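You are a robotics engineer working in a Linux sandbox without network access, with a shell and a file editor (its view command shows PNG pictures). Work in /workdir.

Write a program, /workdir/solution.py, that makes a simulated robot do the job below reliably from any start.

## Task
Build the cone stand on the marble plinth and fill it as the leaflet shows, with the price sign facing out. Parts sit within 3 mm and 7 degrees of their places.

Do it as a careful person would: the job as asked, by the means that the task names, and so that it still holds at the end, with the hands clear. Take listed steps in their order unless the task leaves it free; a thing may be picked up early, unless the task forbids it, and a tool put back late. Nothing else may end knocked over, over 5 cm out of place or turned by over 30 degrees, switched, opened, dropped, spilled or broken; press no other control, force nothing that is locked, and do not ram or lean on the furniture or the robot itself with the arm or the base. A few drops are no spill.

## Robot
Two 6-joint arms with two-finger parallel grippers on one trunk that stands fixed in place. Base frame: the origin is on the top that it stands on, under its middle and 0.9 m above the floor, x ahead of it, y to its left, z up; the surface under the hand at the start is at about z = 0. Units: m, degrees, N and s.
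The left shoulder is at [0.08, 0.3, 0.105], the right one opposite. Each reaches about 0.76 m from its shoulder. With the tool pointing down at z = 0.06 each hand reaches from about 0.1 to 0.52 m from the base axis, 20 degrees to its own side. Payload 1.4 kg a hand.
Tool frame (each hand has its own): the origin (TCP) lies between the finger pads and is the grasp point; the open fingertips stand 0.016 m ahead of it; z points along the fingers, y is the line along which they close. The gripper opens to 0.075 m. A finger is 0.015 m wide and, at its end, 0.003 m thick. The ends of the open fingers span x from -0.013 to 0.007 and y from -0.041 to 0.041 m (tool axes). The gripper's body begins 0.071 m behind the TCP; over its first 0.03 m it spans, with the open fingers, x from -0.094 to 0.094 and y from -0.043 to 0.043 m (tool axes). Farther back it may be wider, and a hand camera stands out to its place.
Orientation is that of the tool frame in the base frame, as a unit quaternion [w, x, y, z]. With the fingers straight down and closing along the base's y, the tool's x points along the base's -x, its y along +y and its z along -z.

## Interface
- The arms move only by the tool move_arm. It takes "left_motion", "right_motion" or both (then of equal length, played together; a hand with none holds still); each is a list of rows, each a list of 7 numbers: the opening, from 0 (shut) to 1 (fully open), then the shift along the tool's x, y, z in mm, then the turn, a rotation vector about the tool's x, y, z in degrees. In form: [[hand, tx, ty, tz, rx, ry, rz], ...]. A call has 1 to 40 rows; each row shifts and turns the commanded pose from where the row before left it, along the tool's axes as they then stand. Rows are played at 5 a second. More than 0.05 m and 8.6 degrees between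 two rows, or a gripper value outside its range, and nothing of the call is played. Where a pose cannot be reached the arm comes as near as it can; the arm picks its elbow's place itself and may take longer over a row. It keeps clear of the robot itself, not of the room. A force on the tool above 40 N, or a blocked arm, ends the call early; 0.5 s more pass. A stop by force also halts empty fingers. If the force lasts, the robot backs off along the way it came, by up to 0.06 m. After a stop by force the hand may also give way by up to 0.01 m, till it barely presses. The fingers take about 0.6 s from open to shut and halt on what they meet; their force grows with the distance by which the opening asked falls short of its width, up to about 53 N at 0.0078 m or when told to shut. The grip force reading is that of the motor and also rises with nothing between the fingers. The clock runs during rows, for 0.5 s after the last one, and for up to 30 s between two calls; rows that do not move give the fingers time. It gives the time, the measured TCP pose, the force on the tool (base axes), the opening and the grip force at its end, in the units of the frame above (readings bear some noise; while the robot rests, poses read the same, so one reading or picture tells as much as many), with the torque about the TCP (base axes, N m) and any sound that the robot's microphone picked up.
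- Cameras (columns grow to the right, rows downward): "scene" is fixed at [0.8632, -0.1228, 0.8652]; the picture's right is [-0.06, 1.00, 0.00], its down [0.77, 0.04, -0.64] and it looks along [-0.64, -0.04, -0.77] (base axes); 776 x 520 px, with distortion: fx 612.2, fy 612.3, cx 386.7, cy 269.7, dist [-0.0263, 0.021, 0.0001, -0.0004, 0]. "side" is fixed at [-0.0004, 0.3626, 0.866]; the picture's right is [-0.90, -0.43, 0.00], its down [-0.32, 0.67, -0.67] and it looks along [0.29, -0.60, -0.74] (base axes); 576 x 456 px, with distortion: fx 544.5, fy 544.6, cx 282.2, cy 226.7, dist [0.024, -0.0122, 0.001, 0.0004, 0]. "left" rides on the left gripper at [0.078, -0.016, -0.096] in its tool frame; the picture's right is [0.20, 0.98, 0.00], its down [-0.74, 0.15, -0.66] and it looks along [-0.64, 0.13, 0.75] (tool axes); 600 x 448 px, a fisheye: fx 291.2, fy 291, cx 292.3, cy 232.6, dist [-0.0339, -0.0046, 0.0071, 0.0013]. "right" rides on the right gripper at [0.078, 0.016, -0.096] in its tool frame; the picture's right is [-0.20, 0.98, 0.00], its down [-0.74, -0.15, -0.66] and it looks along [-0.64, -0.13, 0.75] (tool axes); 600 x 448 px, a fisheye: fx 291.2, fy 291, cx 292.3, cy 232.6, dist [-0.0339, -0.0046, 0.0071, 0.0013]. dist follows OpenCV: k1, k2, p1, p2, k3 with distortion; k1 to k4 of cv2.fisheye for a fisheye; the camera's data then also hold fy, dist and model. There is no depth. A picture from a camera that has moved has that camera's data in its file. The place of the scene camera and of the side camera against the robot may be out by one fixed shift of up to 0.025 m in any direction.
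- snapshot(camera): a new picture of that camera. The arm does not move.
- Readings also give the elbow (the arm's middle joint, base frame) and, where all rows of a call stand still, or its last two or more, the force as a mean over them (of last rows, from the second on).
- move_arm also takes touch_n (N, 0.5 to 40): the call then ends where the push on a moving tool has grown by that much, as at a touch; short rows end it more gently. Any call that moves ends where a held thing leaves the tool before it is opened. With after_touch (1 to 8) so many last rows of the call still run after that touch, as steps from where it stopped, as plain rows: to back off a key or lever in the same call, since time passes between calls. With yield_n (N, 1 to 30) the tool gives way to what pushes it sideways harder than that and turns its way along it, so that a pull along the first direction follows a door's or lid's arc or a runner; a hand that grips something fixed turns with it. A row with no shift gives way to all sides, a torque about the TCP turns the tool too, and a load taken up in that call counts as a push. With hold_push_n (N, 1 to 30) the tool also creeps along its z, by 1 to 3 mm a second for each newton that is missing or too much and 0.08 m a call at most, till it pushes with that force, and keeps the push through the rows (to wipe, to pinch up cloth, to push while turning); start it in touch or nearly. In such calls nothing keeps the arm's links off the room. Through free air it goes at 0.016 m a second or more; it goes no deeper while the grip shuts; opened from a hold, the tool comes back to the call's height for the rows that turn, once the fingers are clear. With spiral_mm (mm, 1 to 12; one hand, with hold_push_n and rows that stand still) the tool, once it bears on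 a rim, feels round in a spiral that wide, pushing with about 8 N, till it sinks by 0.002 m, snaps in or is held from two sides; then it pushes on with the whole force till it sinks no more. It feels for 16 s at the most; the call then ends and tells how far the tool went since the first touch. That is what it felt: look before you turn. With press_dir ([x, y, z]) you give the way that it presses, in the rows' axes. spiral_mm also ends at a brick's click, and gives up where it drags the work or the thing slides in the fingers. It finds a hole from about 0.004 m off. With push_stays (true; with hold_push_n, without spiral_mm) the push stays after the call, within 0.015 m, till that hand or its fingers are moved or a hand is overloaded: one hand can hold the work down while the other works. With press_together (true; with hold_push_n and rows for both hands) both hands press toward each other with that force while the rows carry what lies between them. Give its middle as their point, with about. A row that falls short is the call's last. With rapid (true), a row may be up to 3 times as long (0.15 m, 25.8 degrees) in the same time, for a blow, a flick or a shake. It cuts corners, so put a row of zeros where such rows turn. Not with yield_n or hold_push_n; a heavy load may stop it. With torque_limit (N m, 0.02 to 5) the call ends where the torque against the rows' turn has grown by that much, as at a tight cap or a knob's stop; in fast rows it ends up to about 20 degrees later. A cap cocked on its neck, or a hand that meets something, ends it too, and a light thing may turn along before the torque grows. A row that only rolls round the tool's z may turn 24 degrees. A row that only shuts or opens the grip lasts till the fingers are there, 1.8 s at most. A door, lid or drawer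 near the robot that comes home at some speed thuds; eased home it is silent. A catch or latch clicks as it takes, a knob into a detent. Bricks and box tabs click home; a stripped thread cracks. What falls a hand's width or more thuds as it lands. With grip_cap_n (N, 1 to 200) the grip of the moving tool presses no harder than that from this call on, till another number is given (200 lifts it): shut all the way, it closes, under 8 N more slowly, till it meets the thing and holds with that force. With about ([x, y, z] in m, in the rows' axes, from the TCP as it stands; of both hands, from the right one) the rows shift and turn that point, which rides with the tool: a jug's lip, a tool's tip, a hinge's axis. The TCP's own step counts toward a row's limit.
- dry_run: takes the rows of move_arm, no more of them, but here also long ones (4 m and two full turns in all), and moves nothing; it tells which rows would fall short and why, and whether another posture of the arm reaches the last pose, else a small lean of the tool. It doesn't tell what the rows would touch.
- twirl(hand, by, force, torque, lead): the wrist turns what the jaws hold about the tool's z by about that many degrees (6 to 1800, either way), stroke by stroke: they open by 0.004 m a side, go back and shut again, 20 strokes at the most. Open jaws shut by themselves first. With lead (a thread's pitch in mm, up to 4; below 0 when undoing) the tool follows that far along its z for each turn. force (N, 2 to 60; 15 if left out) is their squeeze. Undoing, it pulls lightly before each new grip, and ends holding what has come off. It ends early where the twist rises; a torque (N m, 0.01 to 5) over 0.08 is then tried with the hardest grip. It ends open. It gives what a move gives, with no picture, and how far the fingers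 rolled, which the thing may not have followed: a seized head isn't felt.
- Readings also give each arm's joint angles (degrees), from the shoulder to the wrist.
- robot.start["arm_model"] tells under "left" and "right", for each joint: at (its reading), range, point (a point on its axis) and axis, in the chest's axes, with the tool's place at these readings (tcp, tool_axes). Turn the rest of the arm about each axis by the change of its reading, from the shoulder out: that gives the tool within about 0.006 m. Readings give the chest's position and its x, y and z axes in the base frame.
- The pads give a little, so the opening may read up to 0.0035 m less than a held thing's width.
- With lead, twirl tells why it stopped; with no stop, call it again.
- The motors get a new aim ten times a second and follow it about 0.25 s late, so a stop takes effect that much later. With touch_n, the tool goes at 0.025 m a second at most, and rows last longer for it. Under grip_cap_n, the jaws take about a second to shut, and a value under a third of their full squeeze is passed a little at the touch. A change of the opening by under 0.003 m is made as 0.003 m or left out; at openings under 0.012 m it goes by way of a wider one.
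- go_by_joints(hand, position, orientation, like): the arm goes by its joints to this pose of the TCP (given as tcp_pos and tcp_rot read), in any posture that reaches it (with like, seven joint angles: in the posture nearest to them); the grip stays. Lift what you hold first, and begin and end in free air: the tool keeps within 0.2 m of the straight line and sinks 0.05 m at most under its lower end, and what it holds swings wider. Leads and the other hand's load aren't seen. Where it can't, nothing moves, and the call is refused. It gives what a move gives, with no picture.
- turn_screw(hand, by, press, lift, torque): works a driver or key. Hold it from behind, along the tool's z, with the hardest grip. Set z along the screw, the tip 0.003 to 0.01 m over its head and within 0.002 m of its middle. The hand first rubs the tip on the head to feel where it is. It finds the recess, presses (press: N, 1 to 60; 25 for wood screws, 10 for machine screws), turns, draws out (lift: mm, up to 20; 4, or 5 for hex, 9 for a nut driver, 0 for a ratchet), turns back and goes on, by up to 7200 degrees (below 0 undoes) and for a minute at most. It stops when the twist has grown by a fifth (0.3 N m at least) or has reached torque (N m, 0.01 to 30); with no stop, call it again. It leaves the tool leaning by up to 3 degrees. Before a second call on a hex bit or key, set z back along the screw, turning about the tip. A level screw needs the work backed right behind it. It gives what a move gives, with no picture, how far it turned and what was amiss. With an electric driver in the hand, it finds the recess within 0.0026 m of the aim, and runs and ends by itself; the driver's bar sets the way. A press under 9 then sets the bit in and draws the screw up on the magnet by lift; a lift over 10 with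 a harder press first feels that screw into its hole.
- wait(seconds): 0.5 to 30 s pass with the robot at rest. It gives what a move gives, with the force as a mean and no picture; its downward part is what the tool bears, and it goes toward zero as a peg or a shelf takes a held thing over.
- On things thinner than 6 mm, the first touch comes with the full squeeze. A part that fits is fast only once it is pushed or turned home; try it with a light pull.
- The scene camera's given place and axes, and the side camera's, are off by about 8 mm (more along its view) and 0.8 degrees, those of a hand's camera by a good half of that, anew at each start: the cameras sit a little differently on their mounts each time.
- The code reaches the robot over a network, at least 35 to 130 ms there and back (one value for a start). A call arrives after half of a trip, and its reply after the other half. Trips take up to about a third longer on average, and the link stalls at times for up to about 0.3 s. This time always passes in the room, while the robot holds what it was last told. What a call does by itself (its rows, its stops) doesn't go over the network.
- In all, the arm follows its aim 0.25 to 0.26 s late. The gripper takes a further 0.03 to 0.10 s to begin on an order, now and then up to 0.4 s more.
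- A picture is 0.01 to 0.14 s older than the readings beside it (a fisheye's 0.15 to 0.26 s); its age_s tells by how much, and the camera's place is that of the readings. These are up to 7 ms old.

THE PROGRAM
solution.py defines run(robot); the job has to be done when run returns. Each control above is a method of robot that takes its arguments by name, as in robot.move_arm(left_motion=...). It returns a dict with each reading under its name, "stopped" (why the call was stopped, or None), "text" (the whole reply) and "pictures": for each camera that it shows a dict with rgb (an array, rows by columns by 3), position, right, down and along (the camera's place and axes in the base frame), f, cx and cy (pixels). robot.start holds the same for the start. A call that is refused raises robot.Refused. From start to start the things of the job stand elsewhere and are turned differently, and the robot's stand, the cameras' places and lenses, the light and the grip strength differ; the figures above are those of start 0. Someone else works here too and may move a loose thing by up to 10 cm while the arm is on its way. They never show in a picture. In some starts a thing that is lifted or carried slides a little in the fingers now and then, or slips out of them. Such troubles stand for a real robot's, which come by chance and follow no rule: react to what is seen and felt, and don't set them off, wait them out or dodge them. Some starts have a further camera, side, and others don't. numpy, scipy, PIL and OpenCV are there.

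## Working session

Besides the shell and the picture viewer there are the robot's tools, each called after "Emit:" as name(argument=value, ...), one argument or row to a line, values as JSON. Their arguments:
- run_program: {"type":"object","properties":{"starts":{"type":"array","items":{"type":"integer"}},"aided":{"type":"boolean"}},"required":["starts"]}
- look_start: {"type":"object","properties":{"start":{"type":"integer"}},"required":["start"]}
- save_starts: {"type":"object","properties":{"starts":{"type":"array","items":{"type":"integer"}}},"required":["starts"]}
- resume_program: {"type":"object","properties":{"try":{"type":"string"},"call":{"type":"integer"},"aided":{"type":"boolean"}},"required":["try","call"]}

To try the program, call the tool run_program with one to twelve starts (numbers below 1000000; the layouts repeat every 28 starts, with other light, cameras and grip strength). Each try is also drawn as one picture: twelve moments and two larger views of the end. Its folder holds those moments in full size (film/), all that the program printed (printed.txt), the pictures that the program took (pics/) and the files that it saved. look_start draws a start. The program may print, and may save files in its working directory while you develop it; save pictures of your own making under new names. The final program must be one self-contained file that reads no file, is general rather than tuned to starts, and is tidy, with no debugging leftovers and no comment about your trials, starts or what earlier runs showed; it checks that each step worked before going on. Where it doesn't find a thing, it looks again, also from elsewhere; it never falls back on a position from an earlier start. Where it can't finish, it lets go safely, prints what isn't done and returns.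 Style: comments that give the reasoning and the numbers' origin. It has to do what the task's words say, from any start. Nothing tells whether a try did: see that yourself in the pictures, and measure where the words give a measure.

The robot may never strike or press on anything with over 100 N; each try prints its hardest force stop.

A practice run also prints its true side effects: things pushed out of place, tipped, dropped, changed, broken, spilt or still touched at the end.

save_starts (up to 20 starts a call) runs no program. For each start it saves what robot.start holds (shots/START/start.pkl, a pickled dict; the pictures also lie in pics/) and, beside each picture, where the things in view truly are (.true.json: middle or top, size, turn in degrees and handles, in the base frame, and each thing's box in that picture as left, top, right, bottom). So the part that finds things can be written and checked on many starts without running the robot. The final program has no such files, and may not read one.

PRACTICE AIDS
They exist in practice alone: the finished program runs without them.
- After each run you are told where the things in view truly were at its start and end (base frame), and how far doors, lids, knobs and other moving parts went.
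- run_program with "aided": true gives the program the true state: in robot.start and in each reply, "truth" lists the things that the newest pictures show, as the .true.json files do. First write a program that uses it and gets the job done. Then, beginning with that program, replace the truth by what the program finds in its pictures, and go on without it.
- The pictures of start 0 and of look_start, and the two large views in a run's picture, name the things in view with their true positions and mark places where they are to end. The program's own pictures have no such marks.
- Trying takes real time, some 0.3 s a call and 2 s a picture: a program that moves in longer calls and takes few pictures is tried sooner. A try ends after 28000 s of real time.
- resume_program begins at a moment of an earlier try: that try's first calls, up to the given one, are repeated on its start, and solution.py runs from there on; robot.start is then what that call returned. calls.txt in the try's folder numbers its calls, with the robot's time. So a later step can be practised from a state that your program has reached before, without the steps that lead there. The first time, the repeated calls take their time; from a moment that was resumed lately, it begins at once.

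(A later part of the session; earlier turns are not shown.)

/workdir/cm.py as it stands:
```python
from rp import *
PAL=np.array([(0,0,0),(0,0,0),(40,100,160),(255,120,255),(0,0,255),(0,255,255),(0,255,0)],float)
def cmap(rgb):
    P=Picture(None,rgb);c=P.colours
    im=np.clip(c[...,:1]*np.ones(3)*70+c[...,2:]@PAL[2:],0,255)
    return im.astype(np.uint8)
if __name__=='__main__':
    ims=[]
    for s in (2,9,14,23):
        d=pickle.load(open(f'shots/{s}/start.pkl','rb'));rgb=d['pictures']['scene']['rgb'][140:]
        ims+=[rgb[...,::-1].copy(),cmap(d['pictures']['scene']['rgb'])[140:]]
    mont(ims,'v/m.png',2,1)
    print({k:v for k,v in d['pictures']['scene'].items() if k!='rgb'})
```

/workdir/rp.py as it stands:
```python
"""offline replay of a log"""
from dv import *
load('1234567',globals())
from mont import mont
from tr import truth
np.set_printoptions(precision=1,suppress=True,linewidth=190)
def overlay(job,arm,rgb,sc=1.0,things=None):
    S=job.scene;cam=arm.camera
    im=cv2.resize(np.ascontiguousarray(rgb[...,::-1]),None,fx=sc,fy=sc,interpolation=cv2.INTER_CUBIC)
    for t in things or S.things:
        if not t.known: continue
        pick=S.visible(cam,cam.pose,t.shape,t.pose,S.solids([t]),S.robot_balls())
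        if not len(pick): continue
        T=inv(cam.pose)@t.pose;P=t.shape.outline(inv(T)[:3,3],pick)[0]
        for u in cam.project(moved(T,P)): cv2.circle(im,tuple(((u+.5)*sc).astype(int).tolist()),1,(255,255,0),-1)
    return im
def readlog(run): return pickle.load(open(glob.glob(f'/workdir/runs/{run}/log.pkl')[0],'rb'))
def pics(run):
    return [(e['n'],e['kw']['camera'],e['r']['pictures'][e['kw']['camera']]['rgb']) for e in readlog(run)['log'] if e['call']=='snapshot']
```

```bash
cd /workdir; awk '{n=substr($1,2)+0} (n>=402&&n<=520)' runs/015_start258/printed.txt | cut -c1-210; echo; awk '{n=substr($1,2)+0} (n>=580&&n<=616)' runs/015_start267/printed.txt | cut -c1-210
```

```text
#403 1097s look r prsi+56/78(2) boca?7/39(16)>8/39(14) local [15.5 -0.3 26.7] | slid [-0. -0.  0. -0. -0.  0.] sd [0.8 0.8 0.5 1.3 0.4 0.9]
#403 1097s   held gap 56.6 grip 59
#403 1097s plan price sign 3.1 right via 0s
#403 1097s PLACE price sign stopover [ 208.  -541.8   36.1] release 0
#406 1112s look r pabo?0/10(-1) prsi+55/79(0) | slid [-0.1  0.1 -0.2  0.2 -0.   0. ] sd [1.  0.9 0.7 2.  0.3 0.8]
#407 1112s look r pabo?0/10(-1) prsi+55/79(0) | slid [-0.1  0.2 -0.2  0.3 -0.   0. ] sd [1.  0.8 0.6 1.7 0.3 0.7]
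#407 1112s WATCH
#411 1134s look l prsi+56/71(3) | slid [ 0.   0.8 -0.1  1.5 -0.8  0.3] sd [1.  0.8 0.6 1.4 0.6 0.8]
#414 1137s look r pabo?0/10(-1) prsi+58/79(1) | slid [ 0.2  0.6 -0.1  1.3 -1.1  0.4] sd [1.2 0.8 0.9 1.3 0.4 0.7]
#415 1137s look l pabo+67/83(4) prsi+58/68(2) | slid [-0.1  0.6  0.   1.4 -0.3  0.3] sd [1.  0.7 0.5 1.1 0.3 0.6]
#420 1145s   inserted to 0.9
#421 1145s look r pabo?0/10(-1) prsi+54/61(0) | slid [-0.2  0.5 -0.   1.3 -0.   0.3] sd [2.9 1.9 2.5 1.7 0.8 0.8]
#422 1145s look l pabo+61/79(2) prsi+38/47(1) | slid [-0.1  0.6 -0.2  1.4 -0.3  0.3] sd [1.3 1.1 0.7 1.4 0.5 0.6]
#425 1149s look r pabo?0/9(-1) prsi+58/80(0) | slid [-0.   0.5 -0.1  1.3 -0.4  0.3] sd [1.2 0.8 0.7 1.2 0.3 0.5]
#426 1149s look l pabo+71/86(1) prsi+47/71(1) | slid [-0.   0.6 -0.1  1.3 -0.4  0.3] sd [1.1 0.7 0.5 1.1 0.3 0.5]
#426 1149s WATCH
#428 1153s look l prsi+50/74(9) | slid [-0.4  1.5  0.3  2.  -0.5 -0. ] sd [1.1 0.8 0.5 1.3 0.6 0.8]
#432 1157s look r pabo?0/10(-1) prsi+57/78(3) | slid [-0.2  0.8  0.3  1.6 -0.7  0.3] sd [1.3 0.8 0.9 1.2 0.4 0.7]
#433 1157s look l pabo+45/58(2) prsi+58/71(1) | slid [-0.2  0.8  0.3  1.6 -0.7  0.3] sd [1.1 0.7 0.5 1.  0.3 0.6]
#438 1164s   inserted to 0.5
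#439 1164s look r pabo?0/10(-1) prsi+54/60(1) | slid [-0.   0.7  0.1  1.5 -0.9  0.3] sd [3.  1.9 2.5 1.7 0.8 0.8]
#440 1164s look l pabo+42/55(1) prsi+47/50(3) | slid [-0.   0.7  0.   1.6 -0.9  0.3] sd [1.4 1.2 0.6 1.4 0.5 0.6]
#443 1168s look r pabo?0/10(-1) prsi+58/79(1) | slid [ 0.1  0.7 -0.   1.5 -0.9  0.3] sd [1.2 0.8 0.7 1.3 0.3 0.5]
#444 1168s look l pabo+47/62(2) prsi+52/74(5) | slid [-0.1  0.7  0.2  1.6 -1.   0.3] sd [1.1 0.7 0.4 1.1 0.3 0.5]
#444 1168s WATCH
#446 1172s look l prsi+52/70(1) | slid [ 0.1  0.7 -0.1  1.9 -1.5  0.2] sd [1.2 0.8 0.5 1.4 0.7 0.9]
#449 1175s look r pabo?0/10(-1) prsi+58/80(1) | slid [ 0.3  0.6 -0.   1.5 -1.6  0.3] sd [1.4 0.8 0.9 1.2 0.4 0.7]
#450 1175s look l pabo+64/79(0) prsi+56/66(1) | slid [ 0.1  0.6  0.   1.5 -1.2  0.3] sd [1.2 0.7 0.5 1.1 0.3 0.6]
#455 1182s   inserted to 0.8
#456 1182s look r pabo?0/10(-1) prsi+51/61(1) | slid [ 0.4  0.5 -0.1  1.4 -1.7  0.2] sd [3.  1.8 2.5 1.7 0.8 0.8]
#457 1182s look l pabo+65/75(0) prsi+30/41(7) | slid [ 0.4  0.5 -0.2  1.3 -1.6  0.2] sd [1.4 1.2 0.8 1.5 0.5 0.7]
#460 1186s look r pabo?0/9(-1) prsi+59/79(0) | slid [ 0.4  0.5 -0.2  1.2 -1.5  0.2] sd [1.3 0.8 0.7 1.4 0.3 0.5]
#461 1186s look l pabo+74/83(0) prsi+48/71(4) | slid [ 0.2  0.5 -0.   1.3 -1.3  0.2] sd [1.2 0.7 0.5 1.3 0.3 0.5]
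#461 1186s WATCH
#463 1190s look l pl+22/27(1) prsi+47/69(2) | slid [-0.1  0.8 -0.1  1.7 -1.3 -0. ] sd [1.  0.8 0.5 1.5 0.6 0.9]
#468 1195s look r pabo?0/10(-1) prsi+58/80(1) | slid [ 0.3  0.6 -0.1  1.4 -1.8  0.2] sd [1.3 0.8 0.9 1.3 0.4 0.7]
#469 1195s look l pl+22/26(0) pabo+50/58(2) prsi+59/68(3) | slid [-0.   0.5 -0.   1.3 -1.1  0.1] sd [0.9 0.7 0.5 1.1 0.3 0.6]
#474 1202s   inserted to 0.5
#475 1202s look r pabo?0/10(-1) prsi+54/61(0) | slid [ 0.2  0.5 -0.1  1.2 -1.4  0.1] sd [2.9 1.8 2.5 1.7 0.8 0.8]
#476 1202s look l pl+22/26(0) pabo+49/56(2) prsi+30/39(1) | slid [ 0.2  0.6 -0.1  1.3 -1.4  0.2] sd [1.  1.1 0.7 1.5 0.5 0.7]
#482 1227s look r prsi+67/71(3)
#485 1243s look r prsi+54/79(5)
#485 1243s plan price sign 0.0 right direct 0s
#485 1243s PICK price sign right at [ 209.9 -544.4   36.8] grasp [ 0.   0.8 19.9] y [1. 0. 0.] z [ 0.  -0.3 -1. ] w 57.0 tool z [-0.  -0.3 -1. ] lift 28
#488 1252s look r prsi+56/74(2) boca?8/38(18)>8/38(15)
#490 1253s look r prsi+56/75(4) boca?7/38(9)>8/38(7)
#492 1255s look r prsi+53/75(3) boca?6/35(2)>9/38(3)
#495 1260s look r prsi+36/68(1) boca?9/38(9)>9/36(8) local [ 4.6  0.  20.2] | slid [-0. -0.  0.  0. -0. -0.] sd [1.  0.8 0.7 0.6 0.7 0.9]
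#495 1260s   held gap 57.0 grip 59
#495 1260s plan price sign 0.2 right direct 0s
#495 1260s PLACE price sign goal [ 281.6 -133.3   34.4] release 0
#499 1284s look r pl+35/42(2) prsi+15/33(1)>30/41(108) | slid [  7.8   0.1   9.6   0.3 -11.6  -0.1] sd [0.3 1.6 0.8 3.7 0.5 0.8] at [ 2.9 -4.3 40.9 11.2 -0.3  0.6]
#502 1288s look r pl+65/76(0) prsi?29/55(26)>29/55(28)>34/47(2447)>10/52(1634) | slid [  7.8   0.1   9.6   0.3 -11.6  -0.1] sd [0.3 1.6 0.8 3.7 0.5 0.8] at [-1.2  0.4 29.9  0.1  0.1 -0.2]
#502 1288s WATCH
#505 1303s look l pl+79/94(1) prsi+49/96(9)>70/83(71) | slid [-4.1 -0.1 18.4  0.4 17.1  0.2] sd [0.5 1.5 0.5 1.7 0.6 1.2] at [ -0.9  11.4  31.5 -28.5   0.    0.3]
#507 1306s look r pl+46/63(2) prsi-13/43(18)>26/42(34)>12/25(6)>11/25(5) | slid [-4.2 -0.1 18.4  0.4 17.1  0.2] sd [0.5 1.5 0.5 1.7 0.6 1.2] at [-0.2 -0.3 17.1 -1.   0.1  0.3]
#508 1306s look l pl+40/44(0) prsi?0/0(-1) | slid [-4.2 -0.1 18.4  0.4 17.1  0.2] sd [0.5 1.5 0.5 1.8 0.6 1.2] at [-0.2 -0.2 17.1 -1.1  0.1  0.3]
#513 1316s   inserted to 15.3
#514 1316s look r pl+36/52(1) prsi-11/25(17)>15/27(12)>12/25(4)>12/25(4) | slid [-4.3 -0.1 18.4  0.4 17.1  0.2] sd [0.5 1.7 0.9 2.4 0.6 1.2] at [ 0.3  0.3 15.2 -0.  -0.2  0.2]
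#515 1316s look l pl+40/44(1) prsi?0/0(-1) | slid [-4.3 -0.1 18.4  0.4 17.1  0.2] sd [0.5 1.7 0.9 2.4 0.6 1.2] at [ 0.3  0.3 15.2 -0.  -0.2  0.2]
#517 !! the price sign or its seat is not where it should be
#517 1320s PLACE price sign stopover [ 294.6 -462.1   35.8] release 1.5

#580 1678s look r prsi+25/26(0) local [-10.9  -0.   31.1] | slid [ 0.  0. -0.  0. -0.  0.] sd [1.  0.8 1.1 1.3 1.2 0.5]
#580 1678s   held gap 56.9 grip 52
#580 1678s plan price sign 7.5 right via 0s
#580 1678s PLACE price sign stopover [ 334.  -534.1   36.1] release 0
#583 1690s look r pabo+69/77(2) prsi+15/28(9) | slid [-3.1  0.1 -1.1  0.1  2.9  0.6] sd [1.  1.  1.5 2.1 1.2 0.4]
#586 1693s look r pabo+73/78(1) prsi+21/28(9) | slid [-4.2  0.2 -1.1  0.1  3.6  0.7] sd [1.  1.  1.5 2.1 1.1 0.4]
#586 1693s WATCH
#590 1714s look l prsi-0/34(0)>0/33(0)>0/17(0)>0/15(0) | slid [-4.2  0.2 -1.1  0.1  3.6  0.7] sd [1.2 1.2 1.6 2.3 1.5 1.1]
#593 1717s look r pabo+72/78(1) prsi+22/29(22) | slid [-1.  -0.5  0.4 -0.3  0.5  0.6] sd [1.1 1.1 1.1 2.2 1.2 0.5]
#594 1717s look l pabo+64/75(1) prsi-4/32(2)>5/30(2)>0/15(0)>0/15(0) | slid [-1.  -0.5  0.4 -0.3  0.5  0.6] sd [1.1 1.1 1.1 2.2 1.2 0.5]
#598 1721s look r pabo+67/78(1) prsi+20/26(2) | slid [-0.6 -0.4  0.5 -0.3  0.1  0.6] sd [1.1 1.1 1.1 2.2 1.2 0.4]
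#599 1721s look l pabo+63/76(1) prsi-6/34(0)>7/35(2)>0/17(0)>0/29(0) | slid [-0.6 -0.4  0.5 -0.3  0.1  0.6] sd [1.1 1.1 1.1 2.2 1.2 0.4]
#601 1723s look r pabo+65/78(1) prsi+19/26(0) | slid [-0.5 -0.4  0.6 -0.3 -0.   0.6] sd [1.1 1.1 1.1 2.2 1.2 0.4]
#602 1723s look l pabo+63/75(1) prsi-6/34(1)>7/33(5)>1/16(2586)>0/16(0) | slid [-0.5 -0.4  0.6 -0.3 -0.   0.6] sd [1.1 1.1 1.1 2.3 1.2 0.4]
#607 1731s   inserted to -6.4
#608 1731s look r pabo+74/79(1) prsi+24/25(0) | slid [-0.4 -0.4  0.6 -0.3 -0.1  0.6] sd [1.2 1.3 1.4 2.6 1.2 0.4]
#609 1731s look l pabo+63/73(1) prsi?0/11(-1) | slid [-0.4 -0.4  0.6 -0.3 -0.1  0.6] sd [1.2 1.3 1.4 2.6 1.2 0.4]
#611 1734s look r pabo+72/78(1) prsi+19/26(0) | slid [-0.4 -0.4  0.6 -0.2 -0.2  0.6] sd [1.2 1.3 1.4 2.6 1.2 0.4]
#612 1734s look l pabo+66/81(1) prsi-0/35(1)>9/35(35)>15/23(4027)>1/32(2) | slid [-0.4 -0.4  0.6 -0.2 -0.2  0.6] sd [1.2 1.3 1.4 2.6 1.2 0.4]
#612 1734s WATCH
#614 1737s look l prsi-7/37(0)>8/37(13)>17/19(1238)>7/46(1) | slid [-0.4 -0.4  0.6 -0.2 -0.2  0.6] sd [1.4 1.4 1.5 2.8 1.6 1.1]
#615 !! the price sign or its seat is not where it should be
#615 1738s PLACE price sign stopover [ 302.3 -405.9   35.8] release 1.5
```

```bash
cd /workdir; export OMP_NUM_THREADS=1 OPENBLAS_NUM_THREADS=1; cat t12.py; python t12.py 015_start267 86 102; python t12.py 015_start258 158 172
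```

```text
import sys
from rp import *
run,a,b=sys.argv[1],int(sys.argv[2]),int(sys.argv[3])
L=readlog(run)['log']
for e,f in zip(L[a-1:b],L[a:b+1]):
    r=e['r']
    if e['call']=='snapshot':
        print(e['n'],'snap',e['kw'],*['%s %s|'%(t['name'][:9],np.round(np.array(t['centre'])*1000).astype(int)) for t in r.get('truth',[]) if len(sys.argv)>4 and sys.argv[4] in t['name']]);continue
    for s in ('left','right'):
        if s+'_motion' in e['kw']:
            rows=np.array(e['kw'][s+'_motion']);p=np.array(r[s+'_tcp_pos'])*1000
            print(e['n'],'%.1f'%r['clock'],s,len(rows),'g%.0f'%(rows[-1,0]*75),'sum',rows[:,1:].sum(0),'p',p,'cmd-read',f['cmd'][s][:3,3]-p,'F',r[s+'_force'],'q',np.degrees(f['q'][s]).round(),'gap',r[s+'_finger_gap'],r['stopped'],{k:v for k,v in e['kw'].items() if 'motion' not in k})
86 snap {'camera': 'right'}
87 386.4 right 4 g52 sum [ 0. -0.  0. -0. -0.  0.] p [ 350.3 -258.8   64.5] cmd-read [0.5 0.9 1.3] F [0.7, -0.5, -1.4] q [ 23. -17.  51. -66. -39. -62.] gap 0.0515 None {}
88 395.0 right 40 g52 sum [-36.6  15.3  17.6  -9.   42.8 -58.3] p [ 400.4 -256.9   63.1] cmd-read [ 0.2 -1.2  0.1] F [-2.2, -0.6, -0.3] q [  8.  25.  -3. -24.  -3.  -2.] gap 0.0515 None {}
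89 395.8 right 1 g52 sum [ 0.  0.  0. -0. -0. -0.] p [ 400.4 -256.9   63.1] cmd-read [ 0.1 -1.   0.1] F [-1.6, -1.0, -0.8] q [  8.  25.  -3. -24.  -3.  -2.] gap 0.0515 None {}
90 snap {'camera': 'right'}
91 398.2 right 6 g52 sum [-0.  -2.7 20.9 -0.3  0.7 -0.1] p [ 401.  -261.    45.4] cmd-read [ 0.1 -0.4 -3. ] F [-0.6, -0.3, 0.4] q [  7.  27.  -1. -26.  -2.  -1.] gap 0.0515 None {}
92 snap {'camera': 'right'}
93 400.7 right 7 g52 sum [-0.3  1.2 28.2 -0.1 -0.2  0.2] p [ 400.7 -261.5   21.7] cmd-read [ 0.8  0.2 -7.5] F [1.7, 0.4, 4.0] q [  7.  28.   3. -31.  -2.  -1.] gap 0.0515 None {}
94 401.9 right 3 g52 sum [-0.5  1.   4.3 -0.1 -0.   0.1] p [ 400.7 -261.2   21.3] cmd-read [  1.2   0.8 -11.5] F [0.8, -0.1, 5.6] q [  7.  28.   3. -32.  -2.  -1.] gap 0.0515 None {}
95 403.1 right 3 g52 sum [-0.5  0.7  3.9  0.2 -0.   0.1] p [ 400.9 -261.    20.7] cmd-read [  1.4   1.2 -14.8] F [-0.5, -0.1, 7.4] q [  7.  28.   3. -32.  -2.  -1.] gap 0.0514 None {}
96 404.2 right 3 g52 sum [-0.2  0.5  3.3  0.2 -0.   0.1] p [ 401.  -261.2   20.5] cmd-read [  1.5   1.8 -17.9] F [2.5, -0.3, 9.7] q [  7.  28.   3. -32.  -2.  -1.] gap 0.0514 None {}
97 405.4 right 3 g52 sum [  1.6  -2.4 -17.8  -0.4  -0.1  -0.6] p [ 401.2 -261.4   23.8] cmd-read [-0.2  0.2 -3.3] F [-2.9, -0.6, -0.3] q [  7.  28.   2. -31.  -2.  -1.] gap 0.0515 None {}
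98 snap {'camera': 'right'}
99 407.7 right 4 g0 sum [ 0.  0. -0.  0. -0. -0.] p [ 402.3 -261.2   22.6] cmd-read [-1.3 -0.  -2.1] F [0.3, -0.2, 0.5] q [  7.  28.   2. -31.  -2.  -1.] gap 0.0 None {'grip_cap_n': 200}
100 409.5 right 4 g52 sum [ 0.  0. -0.  0. -0. -0.] p [ 401.8 -261.2   22.2] cmd-read [-0.8 -0.  -1.7] F [-0.6, 0.2, 0.6] q [  7.  29.   2. -31.  -2.  -1.] gap 0.052 None {}
101 411.7 right 8 g52 sum [  1.3  -0.5 -40.4   0.5  -0.3   0.4] p [ 399.6 -261.    57. ] cmd-read [-0.3  0.7  3.9] F [-0.4, -0.1, -1.9] q [  8.  27.  -3. -23.  -3.  -2.] gap 0.052 None {}
102 419.2 right 29 g52 sum [ 112.4 -184.8  -17.8   24.5   -6.8  -15.3] p [ 326.3 -459.9  106.7] cmd-read [ 0.1 -1.7  0.8] F [0.8, -0.4, 0.4] q [-16.  -3.  26. -43. -20.  39.] gap 0.052 None {}
158 snap {'camera': 'right'}
159 548.2 right 4 g40 sum [ 0. -0. -0.  0. -0.  0.] p [203.2  23.1  61.8] cmd-read [-1.7  0.2  0.1] F [-0.5, 0.0, -0.5] q [ 63.   3.  28. -47.  21. 104.] gap 0.0403 None {}
160 556.6 right 38 g40 sum [ 34.8  46.9 -33.5  -7.2  15.  199.2] p [248.3 -39.7  55.4] cmd-read [ 0.4 -0.5  0.5] F [-1.5, -0.1, 0.5] q [ 35.  29.   5. -18.  25. -57.] gap 0.0403 None {}
161 snap {'camera': 'right'}
162 558.7 right 5 g40 sum [-1.2 -0.7 18.5 -0.1  0.3  1.1] p [241.7 -38.6  40.9] cmd-read [-0.6  1.  -1.7] F [0.2, 0.5, 0.2] q [ 36.  29.   9. -22.  25. -59.] gap 0.0403 None {}
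163 559.9 right 3 g40 sum [ 0.5  1.5  2.7  0.1 -0.1 -0.6] p [240.  -36.2  39.8] cmd-read [ 0.2  0.8 -2.8] F [-0.9, -0.2, 0.4] q [ 36.  29.   9. -22.  25. -59.] gap 0.0403 None {}
164 snap {'camera': 'right'}
165 562.2 right 6 g40 sum [ 0.2  0.1 26.2  0.1  0.1 -0.1] p [233.3 -30.5  22.3] cmd-read [-5.   0.6 -8. ] F [3.5, -0.4, 5.8] q [ 38.  30.  12. -27.  26. -61.] gap 0.0403 None {}
166 563.4 right 3 g40 sum [ 0.9 -1.6  6.5  0.2  0.2 -0.5] p [232.8 -30.3  20. ] cmd-read [ -8.9   0.6 -10.9] F [3.8, 0.9, 8.8] q [ 38.  29.  13. -28.  25. -61.] gap 0.0403 None {}
167 564.5 right 3 g40 sum [ -1.9   3.1 -13.6  -0.8  -1.6   0.2] p [233.5 -31.1  20.7] cmd-read [-0.7  0.8 -0.7] F [1.8, 0.6, 0.9] q [ 38.  29.  12. -28.  25. -61.] gap 0.0403 None {}
168 snap {'camera': 'right'}
169 566.8 right 4 g0 sum [-0.  0.  0.  0.  0.  0.] p [233.3 -31.3  20. ] cmd-read [-0.5  1.   0. ] F [0.0, 0.1, -0.2] q [ 38.  29.  12. -28.  25. -61.] gap 0.0 None {'grip_cap_n': 200}
170 568.4 right 4 g40 sum [-0.  0.  0.  0.  0.  0.] p [233.8 -30.4  20. ] cmd-read [-1.   0.1  0. ] F [-0.2, -0.4, -0.5] q [ 38.  29.  12. -28.  25. -61.] gap 0.04 None {}
171 570.5 right 8 g40 sum [  1.4  -3.4 -40.4   0.5   1.4   0.1] p [247.1 -40.8  53.8] cmd-read [ 0.8 -0.3  2.3] F [-0.5, 0.2, -0.1] q [ 35.  29.   6. -18.  25. -57.] gap 0.04 None {}
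172 578.1 right 32 g40 sum [ -30.5  -13.9   36.1    5.    -3.2 -178.5] p [205.4  27.3  49.3] cmd-read [ 0.7  0.  -0.4] F [0.6, 0.7, 0.5] q [ 64.  20.   7. -28.  20.  88.] gap 0.04 None {}
```

```bash
cd /workdir; export OMP_NUM_THREADS=1 OPENBLAS_NUM_THREADS=1; python t12.py 015_start267 150 192 | cut -c1-170; python sh.py 015_start267 92 98; cp v/m.png v/m1.png; python sh.py 015_start258 164 168 ; python -c "
import cv2,numpy as np
a,b=cv2.imread('v/m1.png'),cv2.imread('v/m.png');cv2.imwrite('v/m.png',np.vstack([a,b]))"
```

```text
150 snap {'camera': 'right'}
151 526.8 right 6 g52 sum [-0.2  1.4 24.3  0.  -0.1 -0.1] p [ 401.  -261.    21.5] cmd-read [-1.7  0.6 -6.9] F [2.0, -0.5, 3.1] q [  7.  29.   3. -31.  -2.  -1.] gap 0.05
152 528.0 right 3 g52 sum [-0.1  0.6  4.3 -0.  -0.1 -0.1] p [ 401.1 -260.8   21.1] cmd-read [ -1.7   0.9 -10.8] F [1.3, -0.1, 5.6] q [  7.  28.   3. -32.  -2.  -1.] gap 0
153 529.2 right 3 g52 sum [ 0.   0.5  3.9  0.2  0.1 -0.1] p [ 401.2 -259.9   20.8] cmd-read [ -1.9   0.3 -14.4] F [1.1, 0.4, 8.0] q [  7.  28.   3. -32.  -2.  -1.] gap 0.
154 530.4 right 3 g52 sum [ 0.2 -0.4  3.6  0.2  0.2  0.1] p [ 401.1 -259.9   20.6] cmd-read [ -2.   -0.2 -17.8] F [1.2, 0.3, 8.8] q [  7.  28.   4. -32.  -2.  -1.] gap 0.
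155 531.6 right 3 g52 sum [ -2.   -0.6 -17.8  -0.4  -1.1   0.1] p [ 400.6 -260.5   21.9] cmd-read [ 0.5  0.6 -1.3] F [-0.1, -0.2, 0.7] q [  7.  28.   4. -32.  -2.  -1.] g
156 snap {'camera': 'right'}
157 533.8 right 4 g0 sum [-0.  0.  0. -0. -0. -0.] p [ 400.6 -260.4   21.9] cmd-read [ 0.5  0.5 -1.3] F [0.8, 0.6, 0.6] q [  7.  28.   4. -32.  -2.  -1.] gap 0.0 None {'g
158 535.6 right 4 g52 sum [-0.  0.  0. -0. -0. -0.] p [ 400.6 -260.7   21.9] cmd-read [ 0.5  0.8 -1.3] F [0.5, -0.2, 0.8] q [  7.  28.   4. -32.  -2.  -1.] gap 0.0526 Non
159 537.8 right 8 g52 sum [ -0.5   0.1 -41.    0.3   0.4  -0.3] p [ 400.5 -260.3   59.9] cmd-read [0.5 1.7 1.7] F [0.1, 0.0, -0.6] q [  7.  26.  -3. -23.  -2.  -1.] gap 0
160 544.2 right 27 g52 sum [  2.8 -20.7 -14.4 -12.1 -27.   21.4] p [ 394.5 -280.5   71.4] cmd-read [-1.1  0.3  1.3] F [0.6, -0.2, 0.9] q [ -3.  -0.  30. -57.   9. -14.] g
161 snap {'camera': 'right'}
162 549.3 right 4 g52 sum [ 0.  0.  0. -0. -0.  0.] p [ 394.4 -280.6   71.4] cmd-read [-1.   0.4  1.3] F [1.4, -0.7, 0.4] q [ -3.  -1.  30. -57.   9. -14.] gap 0.0526 Non
163 555.3 right 27 g52 sum [ -1.7  21.7  13.5  11.4  27.2 -21.1] p [ 400.3 -258.5   64.2] cmd-read [ 0.3  0.4 -1. ] F [-3.1, -0.8, -0.5] q [  7.  26.  -3. -23.  -1.  -1.]
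164 snap {'camera': 'right'}
165 557.7 right 6 g52 sum [-0.7  2.6 22.1  0.4  0.6 -0.9] p [ 401.3 -256.4   44. ] cmd-read [-0.2  0.5 -3. ] F [-0.9, -0.4, 0.7] q [  8.  28.  -1. -26.  -1.  -1.] gap 0.0
166 snap {'camera': 'right'}
167 560.0 right 6 g52 sum [ 0.1  0.6 27.3 -0.  -0.1  0.1] p [ 402.3 -256.5   21.1] cmd-read [-1.5  0.5 -7.4] F [2.1, 0.6, 4.4] q [  8.  29.   2. -31.  -1.  -1.] gap 0.052
168 561.2 right 3 g52 sum [ 1.7  0.1  4.2 -0.   0.2  0.1] p [ 402.3 -256.7   20.9] cmd-read [ -3.2   0.5 -11.4] F [2.2, -0.1, 7.6] q [  8.  29.   2. -31.  -1.  -1.] gap 0
169 562.4 right 3 g52 sum [ 1.7  0.3  4.  -0.   0.3  0.1] p [ 402.1 -256.5   20.7] cmd-read [ -4.7   0.3 -15.2] F [2.0, 0.4, 8.7] q [  8.  28.   3. -32.  -1.  -1.] gap 0.
170 563.5 right 3 g52 sum [ -4.6  -1.2 -15.2  -0.2  -1.5   0.2] p [ 401.9 -256.9   21.8] cmd-read [ 0.2  0.4 -1.1] F [-0.2, -0.5, -0.6] q [  8.  28.   3. -32.  -1.  -1.] 
171 snap {'camera': 'right'}
172 565.6 right 4 g0 sum [-0.  0.  0. -0.  0.  0.] p [ 402.5 -256.5   22.1] cmd-read [-0.4 -0.  -1.4] F [-1.6, -1.3, 1.1] q [  8.  28.   3. -32.  -1.  -1.] gap 0.0 None {
173 567.4 right 4 g52 sum [-0.  0.  0. -0.  0.  0.] p [ 402.9 -256.5   21.9] cmd-read [-0.8 -0.  -1.2] F [0.7, -0.7, 0.0] q [  8.  28.   3. -32.  -1.  -1.] gap 0.0518 Non
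174 569.6 right 8 g52 sum [  2.   -1.4 -40.7   0.    0.7   0.2] p [ 399.7 -257.1   57.7] cmd-read [ 0.1 -0.1  3.7] F [-0.1, 0.5, 0.3] q [  8.  27.  -3. -24.  -1.  -1.] ga
175 578.6 right 40 g52 sum [ 14.6  -8.8  -0.7 -12.8 -46.9   1.7] p [ 381.9 -268.6   49.8] cmd-read [ 0.2  0.3 -0.1] F [0.9, 0.4, 0.1] q [ -2. -14.  55. -88.  15.   0.] ga
176 579.4 right 1 g52 sum [ 0. -0.  0.  0. -0. -0.] p [ 381.9 -268.6   49.8] cmd-read [ 0.2  0.2 -0.1] F [1.1, 0.7, -0.2] q [ -2. -14.  55. -88.  15.   0.] gap 0.0518 Non
177 snap {'camera': 'right'}
178 586.7 right 11 g52 sum [ 12.3  34.   -5.   -2.3  -0.8 -18.6] p [ 362.4 -238.9   46.3] cmd-read [-0.6  0.6  0.3] F [0.9, -0.8, -0.2] q [  8. -19.  60. -90.  10.  12.] 
179 snap {'camera': 'right'}
180 592.4 right 4 g40 sum [ 0.  0.  0.  0. -0.  0.] p [ 362.3 -238.8   45.8] cmd-read [-0.5  0.5  0.8] F [1.3, -0.4, 0.1] q [  8. -19.  61. -90.  10.  12.] gap 0.0398 Non
181 600.0 right 35 g40 sum [-53.2 -29.9  19.8   9.   32.6  14.8] p [ 422.7 -251.2   62.3] cmd-read [ 0.4 -0.4 -0.6] F [-1.1, -0.1, -0.3] q [  8.  16.  10. -43.  -2.  -1.]
182 snap {'camera': 'right'}
183 602.3 right 6 g40 sum [-0.4 -0.5 21.4  0.4  0.6  0.3] p [ 429.8 -251.5   44.7] cmd-read [-0.  -0.6 -3.4] F [-1.4, 0.2, -0.7] q [  8.  19.  11. -46.  -2.  -1.] gap 0.0
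184 snap {'camera': 'right'}
185 604.8 right 7 g40 sum [ 1.6  0.5 28.1 -0.2  0.2  0.1] p [ 440.  -250.7   21.7] cmd-read [-3.9 -1.2 -7.9] F [-0.3, 0.2, 2.9] q [  8.  22.  12. -51.  -2.  -1.] gap 0.03
186 605.9 right 3 g40 sum [ 4.8  0.   2.9 -0.2  0.9  0. ] p [ 438.1 -251.7   18.2] cmd-read [-5.8 -0.7 -8.6] F [-0.8, 0.2, 3.1] q [  8.  22.  13. -51.  -2.  -1.] gap 0.03
187 607.1 right 3 g40 sum [ 1.9  0.7  0.1 -0.   0.6 -0.1] p [ 437.7 -250.9   18.1] cmd-read [-7.3 -0.9 -9.1] F [-0.8, 0.6, 2.7] q [  8.  22.  13. -51.  -2.  -1.] gap 0.03
188 608.3 right 3 g40 sum [ 1.6 -0.1  0.2 -0.   0.6  0. ] p [ 437.6 -251.7   18. ] cmd-read [-8.7 -0.4 -9.6] F [-2.1, 0.4, 3.6] q [  8.  22.  12. -50.  -2.  -1.] gap 0.03
189 snap {'camera': 'right'}
190 610.0 right 3 g40 sum [ 2.  -0.4  0.9 -0.1  0.2  0.1] p [ 437.6 -251.2   18.1] cmd-read [-10.4  -1.6 -11. ] F [1.3, 1.0, 3.6] q [  8.  22.  12. -50.  -2.  -1.] gap 0.
191 611.1 right 3 g40 sum [-12.9   0.1  -8.1   0.2  -2.4  -0.2] p [ 437.9 -250.9   18.8] cmd-read [-0.3 -0.3 -0.7] F [-0.1, -1.0, 0.2] q [  8.  22.  12. -50.  -2.  -1.] g
192 snap {'camera': 'right'}
```

View /workdir/v/m.png

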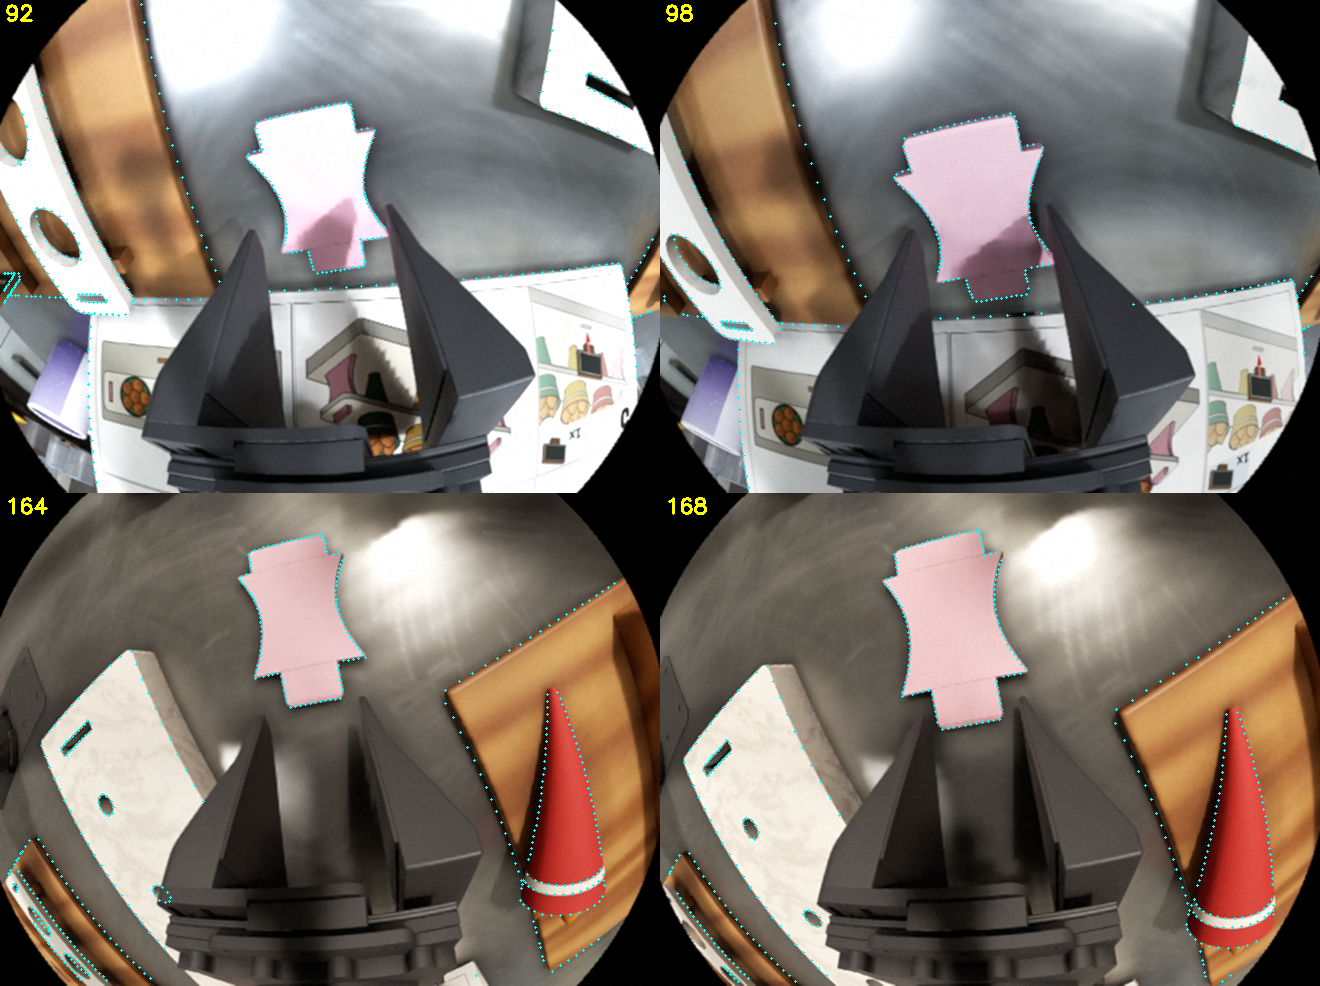

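```bash
sleep 420; cd /workdir; cat v/s0.txt v/s1.txt | awk '$3=="FAIL" || $4>11' | cut -c1-300; wc -l v/s0.txt v/s1.txt
```

```text
 31  3 ok   13.2 [ 274. -114.]  seR0 fiR1 shR0 yeL0 reL3>bare reL1 !!no good grasp brings the green cone on grL13 prR4>pa prR1 24s
 43 15 FAIL 30.0 [ 170. -130.]  fiR0 seR30>bare !!no good grasp brings the second upright on seR30>bare !!no good grasp brings the second upright on seR30>bare !!no good grasp brings the second upright on seR30>bare !!no good grasp brings the second upright on seR30>bare !!no good grasp brings the s
 47 19 ok   13.2 [ 356. -200.]  fiR0 seR0 shR0 !!no good grasp brings the yellow cone on reL5>bare reR0 grR5>bare grR0 yeR13>bare yeR0 prR0 27s
 59  3 ok   12.8 [217. -98.] pl[-57.  16.] seR0 fiR0 shR0 yeL0 reL3>bare reL0 !!no good grasp brings the green cone on grL13 prR4>pa prR1 20s
 63  7 ok   12.5 [157.   2.] pl[-74. -45.] fiR1 seL1 shR0 yeL3 reL1 grL4>bare grL1 prR13>pa prR10 25s
 65  9 FAIL 30.0 [198. -96.] pl[-72.  -1.] fiR0 seR30>bare !!no good grasp brings the second upright on seR30>bare !!no good grasp brings the second upright on seR30>bare !!no good grasp brings the second upright on seR30>bare !!no good grasp brings the second upright on seR30>bare !!no good grasp b
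 66 10 ok   25.9 [ 209. -151.] pl[-39. -39.] fiR0 seR26>bare seL24>bare seL4 shR0 yeL0 reL0 grL8>bare grL2 prR4>pa prR1 71s
 84  0 ok   11.4 [217. -78.] pl[-48.  41.] seR0 fiR0 shR0 yeL0 !!no good grasp brings the red cone on grL5>bare grR0 reL11>bare reR0 prR10 33s
 94 10 ok   33.3 [ 178. -141.] pl[-70. -29.] seR0 fiR30>bare !!no good grasp brings the first upright on fiR18>bare fiR14>bare fiR33>bare fiL33>bare fiL9 shR0 yeL1 reL0 grL5>bare grL1 prR4>pa prR1 111s
 96 12 ok   16.2 [190. -61.] pl[-51.  -2.] seR0 fiR6 shR1 yeL0 reL4 grL0 prR14>pa prR16>co prL7 21s
 97 13 ok   11.9 [224. -87.] pl[-47.  26.] fiR0 seR0 shR0 yeL1 reL7>bare reR0 grR4>bare grR1 prR12>co prL9 32s
103 19 ok   14.4 [ 305. -228.] pl[-51. -28.] fiR0 seR0 shR0 !!no good grasp brings the yellow cone on reR3>bare reR0 grR6>bare grL0 yeR14 prR2 24s
110 26 FAIL 30.0 [189. -33.] pl[-26. -74.] seL1 fiR30>bare !!no good grasp brings the first upright on fiL30>bare !!no good grasp brings the first upright on fiL30>bare !!no good grasp brings the first upright on fiL30>bare !!no good grasp brings the first upright on fiL30>bare !!no good grasp bring
111 27 FAIL 30.0 [ 198. -215.] pl[-82. -44.] fiR0 seR30>bare !!no good grasp brings the second upright on seR30>bare !!no good grasp brings the second upright on seR30>bare !!no good grasp brings the second upright on seR30>bare !!no good grasp brings the second upright on seR30>bare !!no good grasp
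112  0 ok   11.4 [277. -69.] pl[12. 50.] fiR0 seR0 shR0 yeL0 !!no good grasp brings the red cone on grL3>bare grR0 reL11>bare reR0 prR0 25s
115  3 ok   12.2 [ 287. -183.] pl[ 13. -69.] fiR0 seR1 shR0 yeL0 reL4>bare reL1 !!no good grasp brings the green cone on grL12>bare grL0 prR4>pa prR1 24s
116  4 ok   16.9 [ 240. -253.] pl[-24. -51.] fiR0 seR0 shR1 yeL1 reL4>bare reL0 grR2 prR17 17s
   44 v/s0.txt
   38 v/s1.txt
   82 total
```

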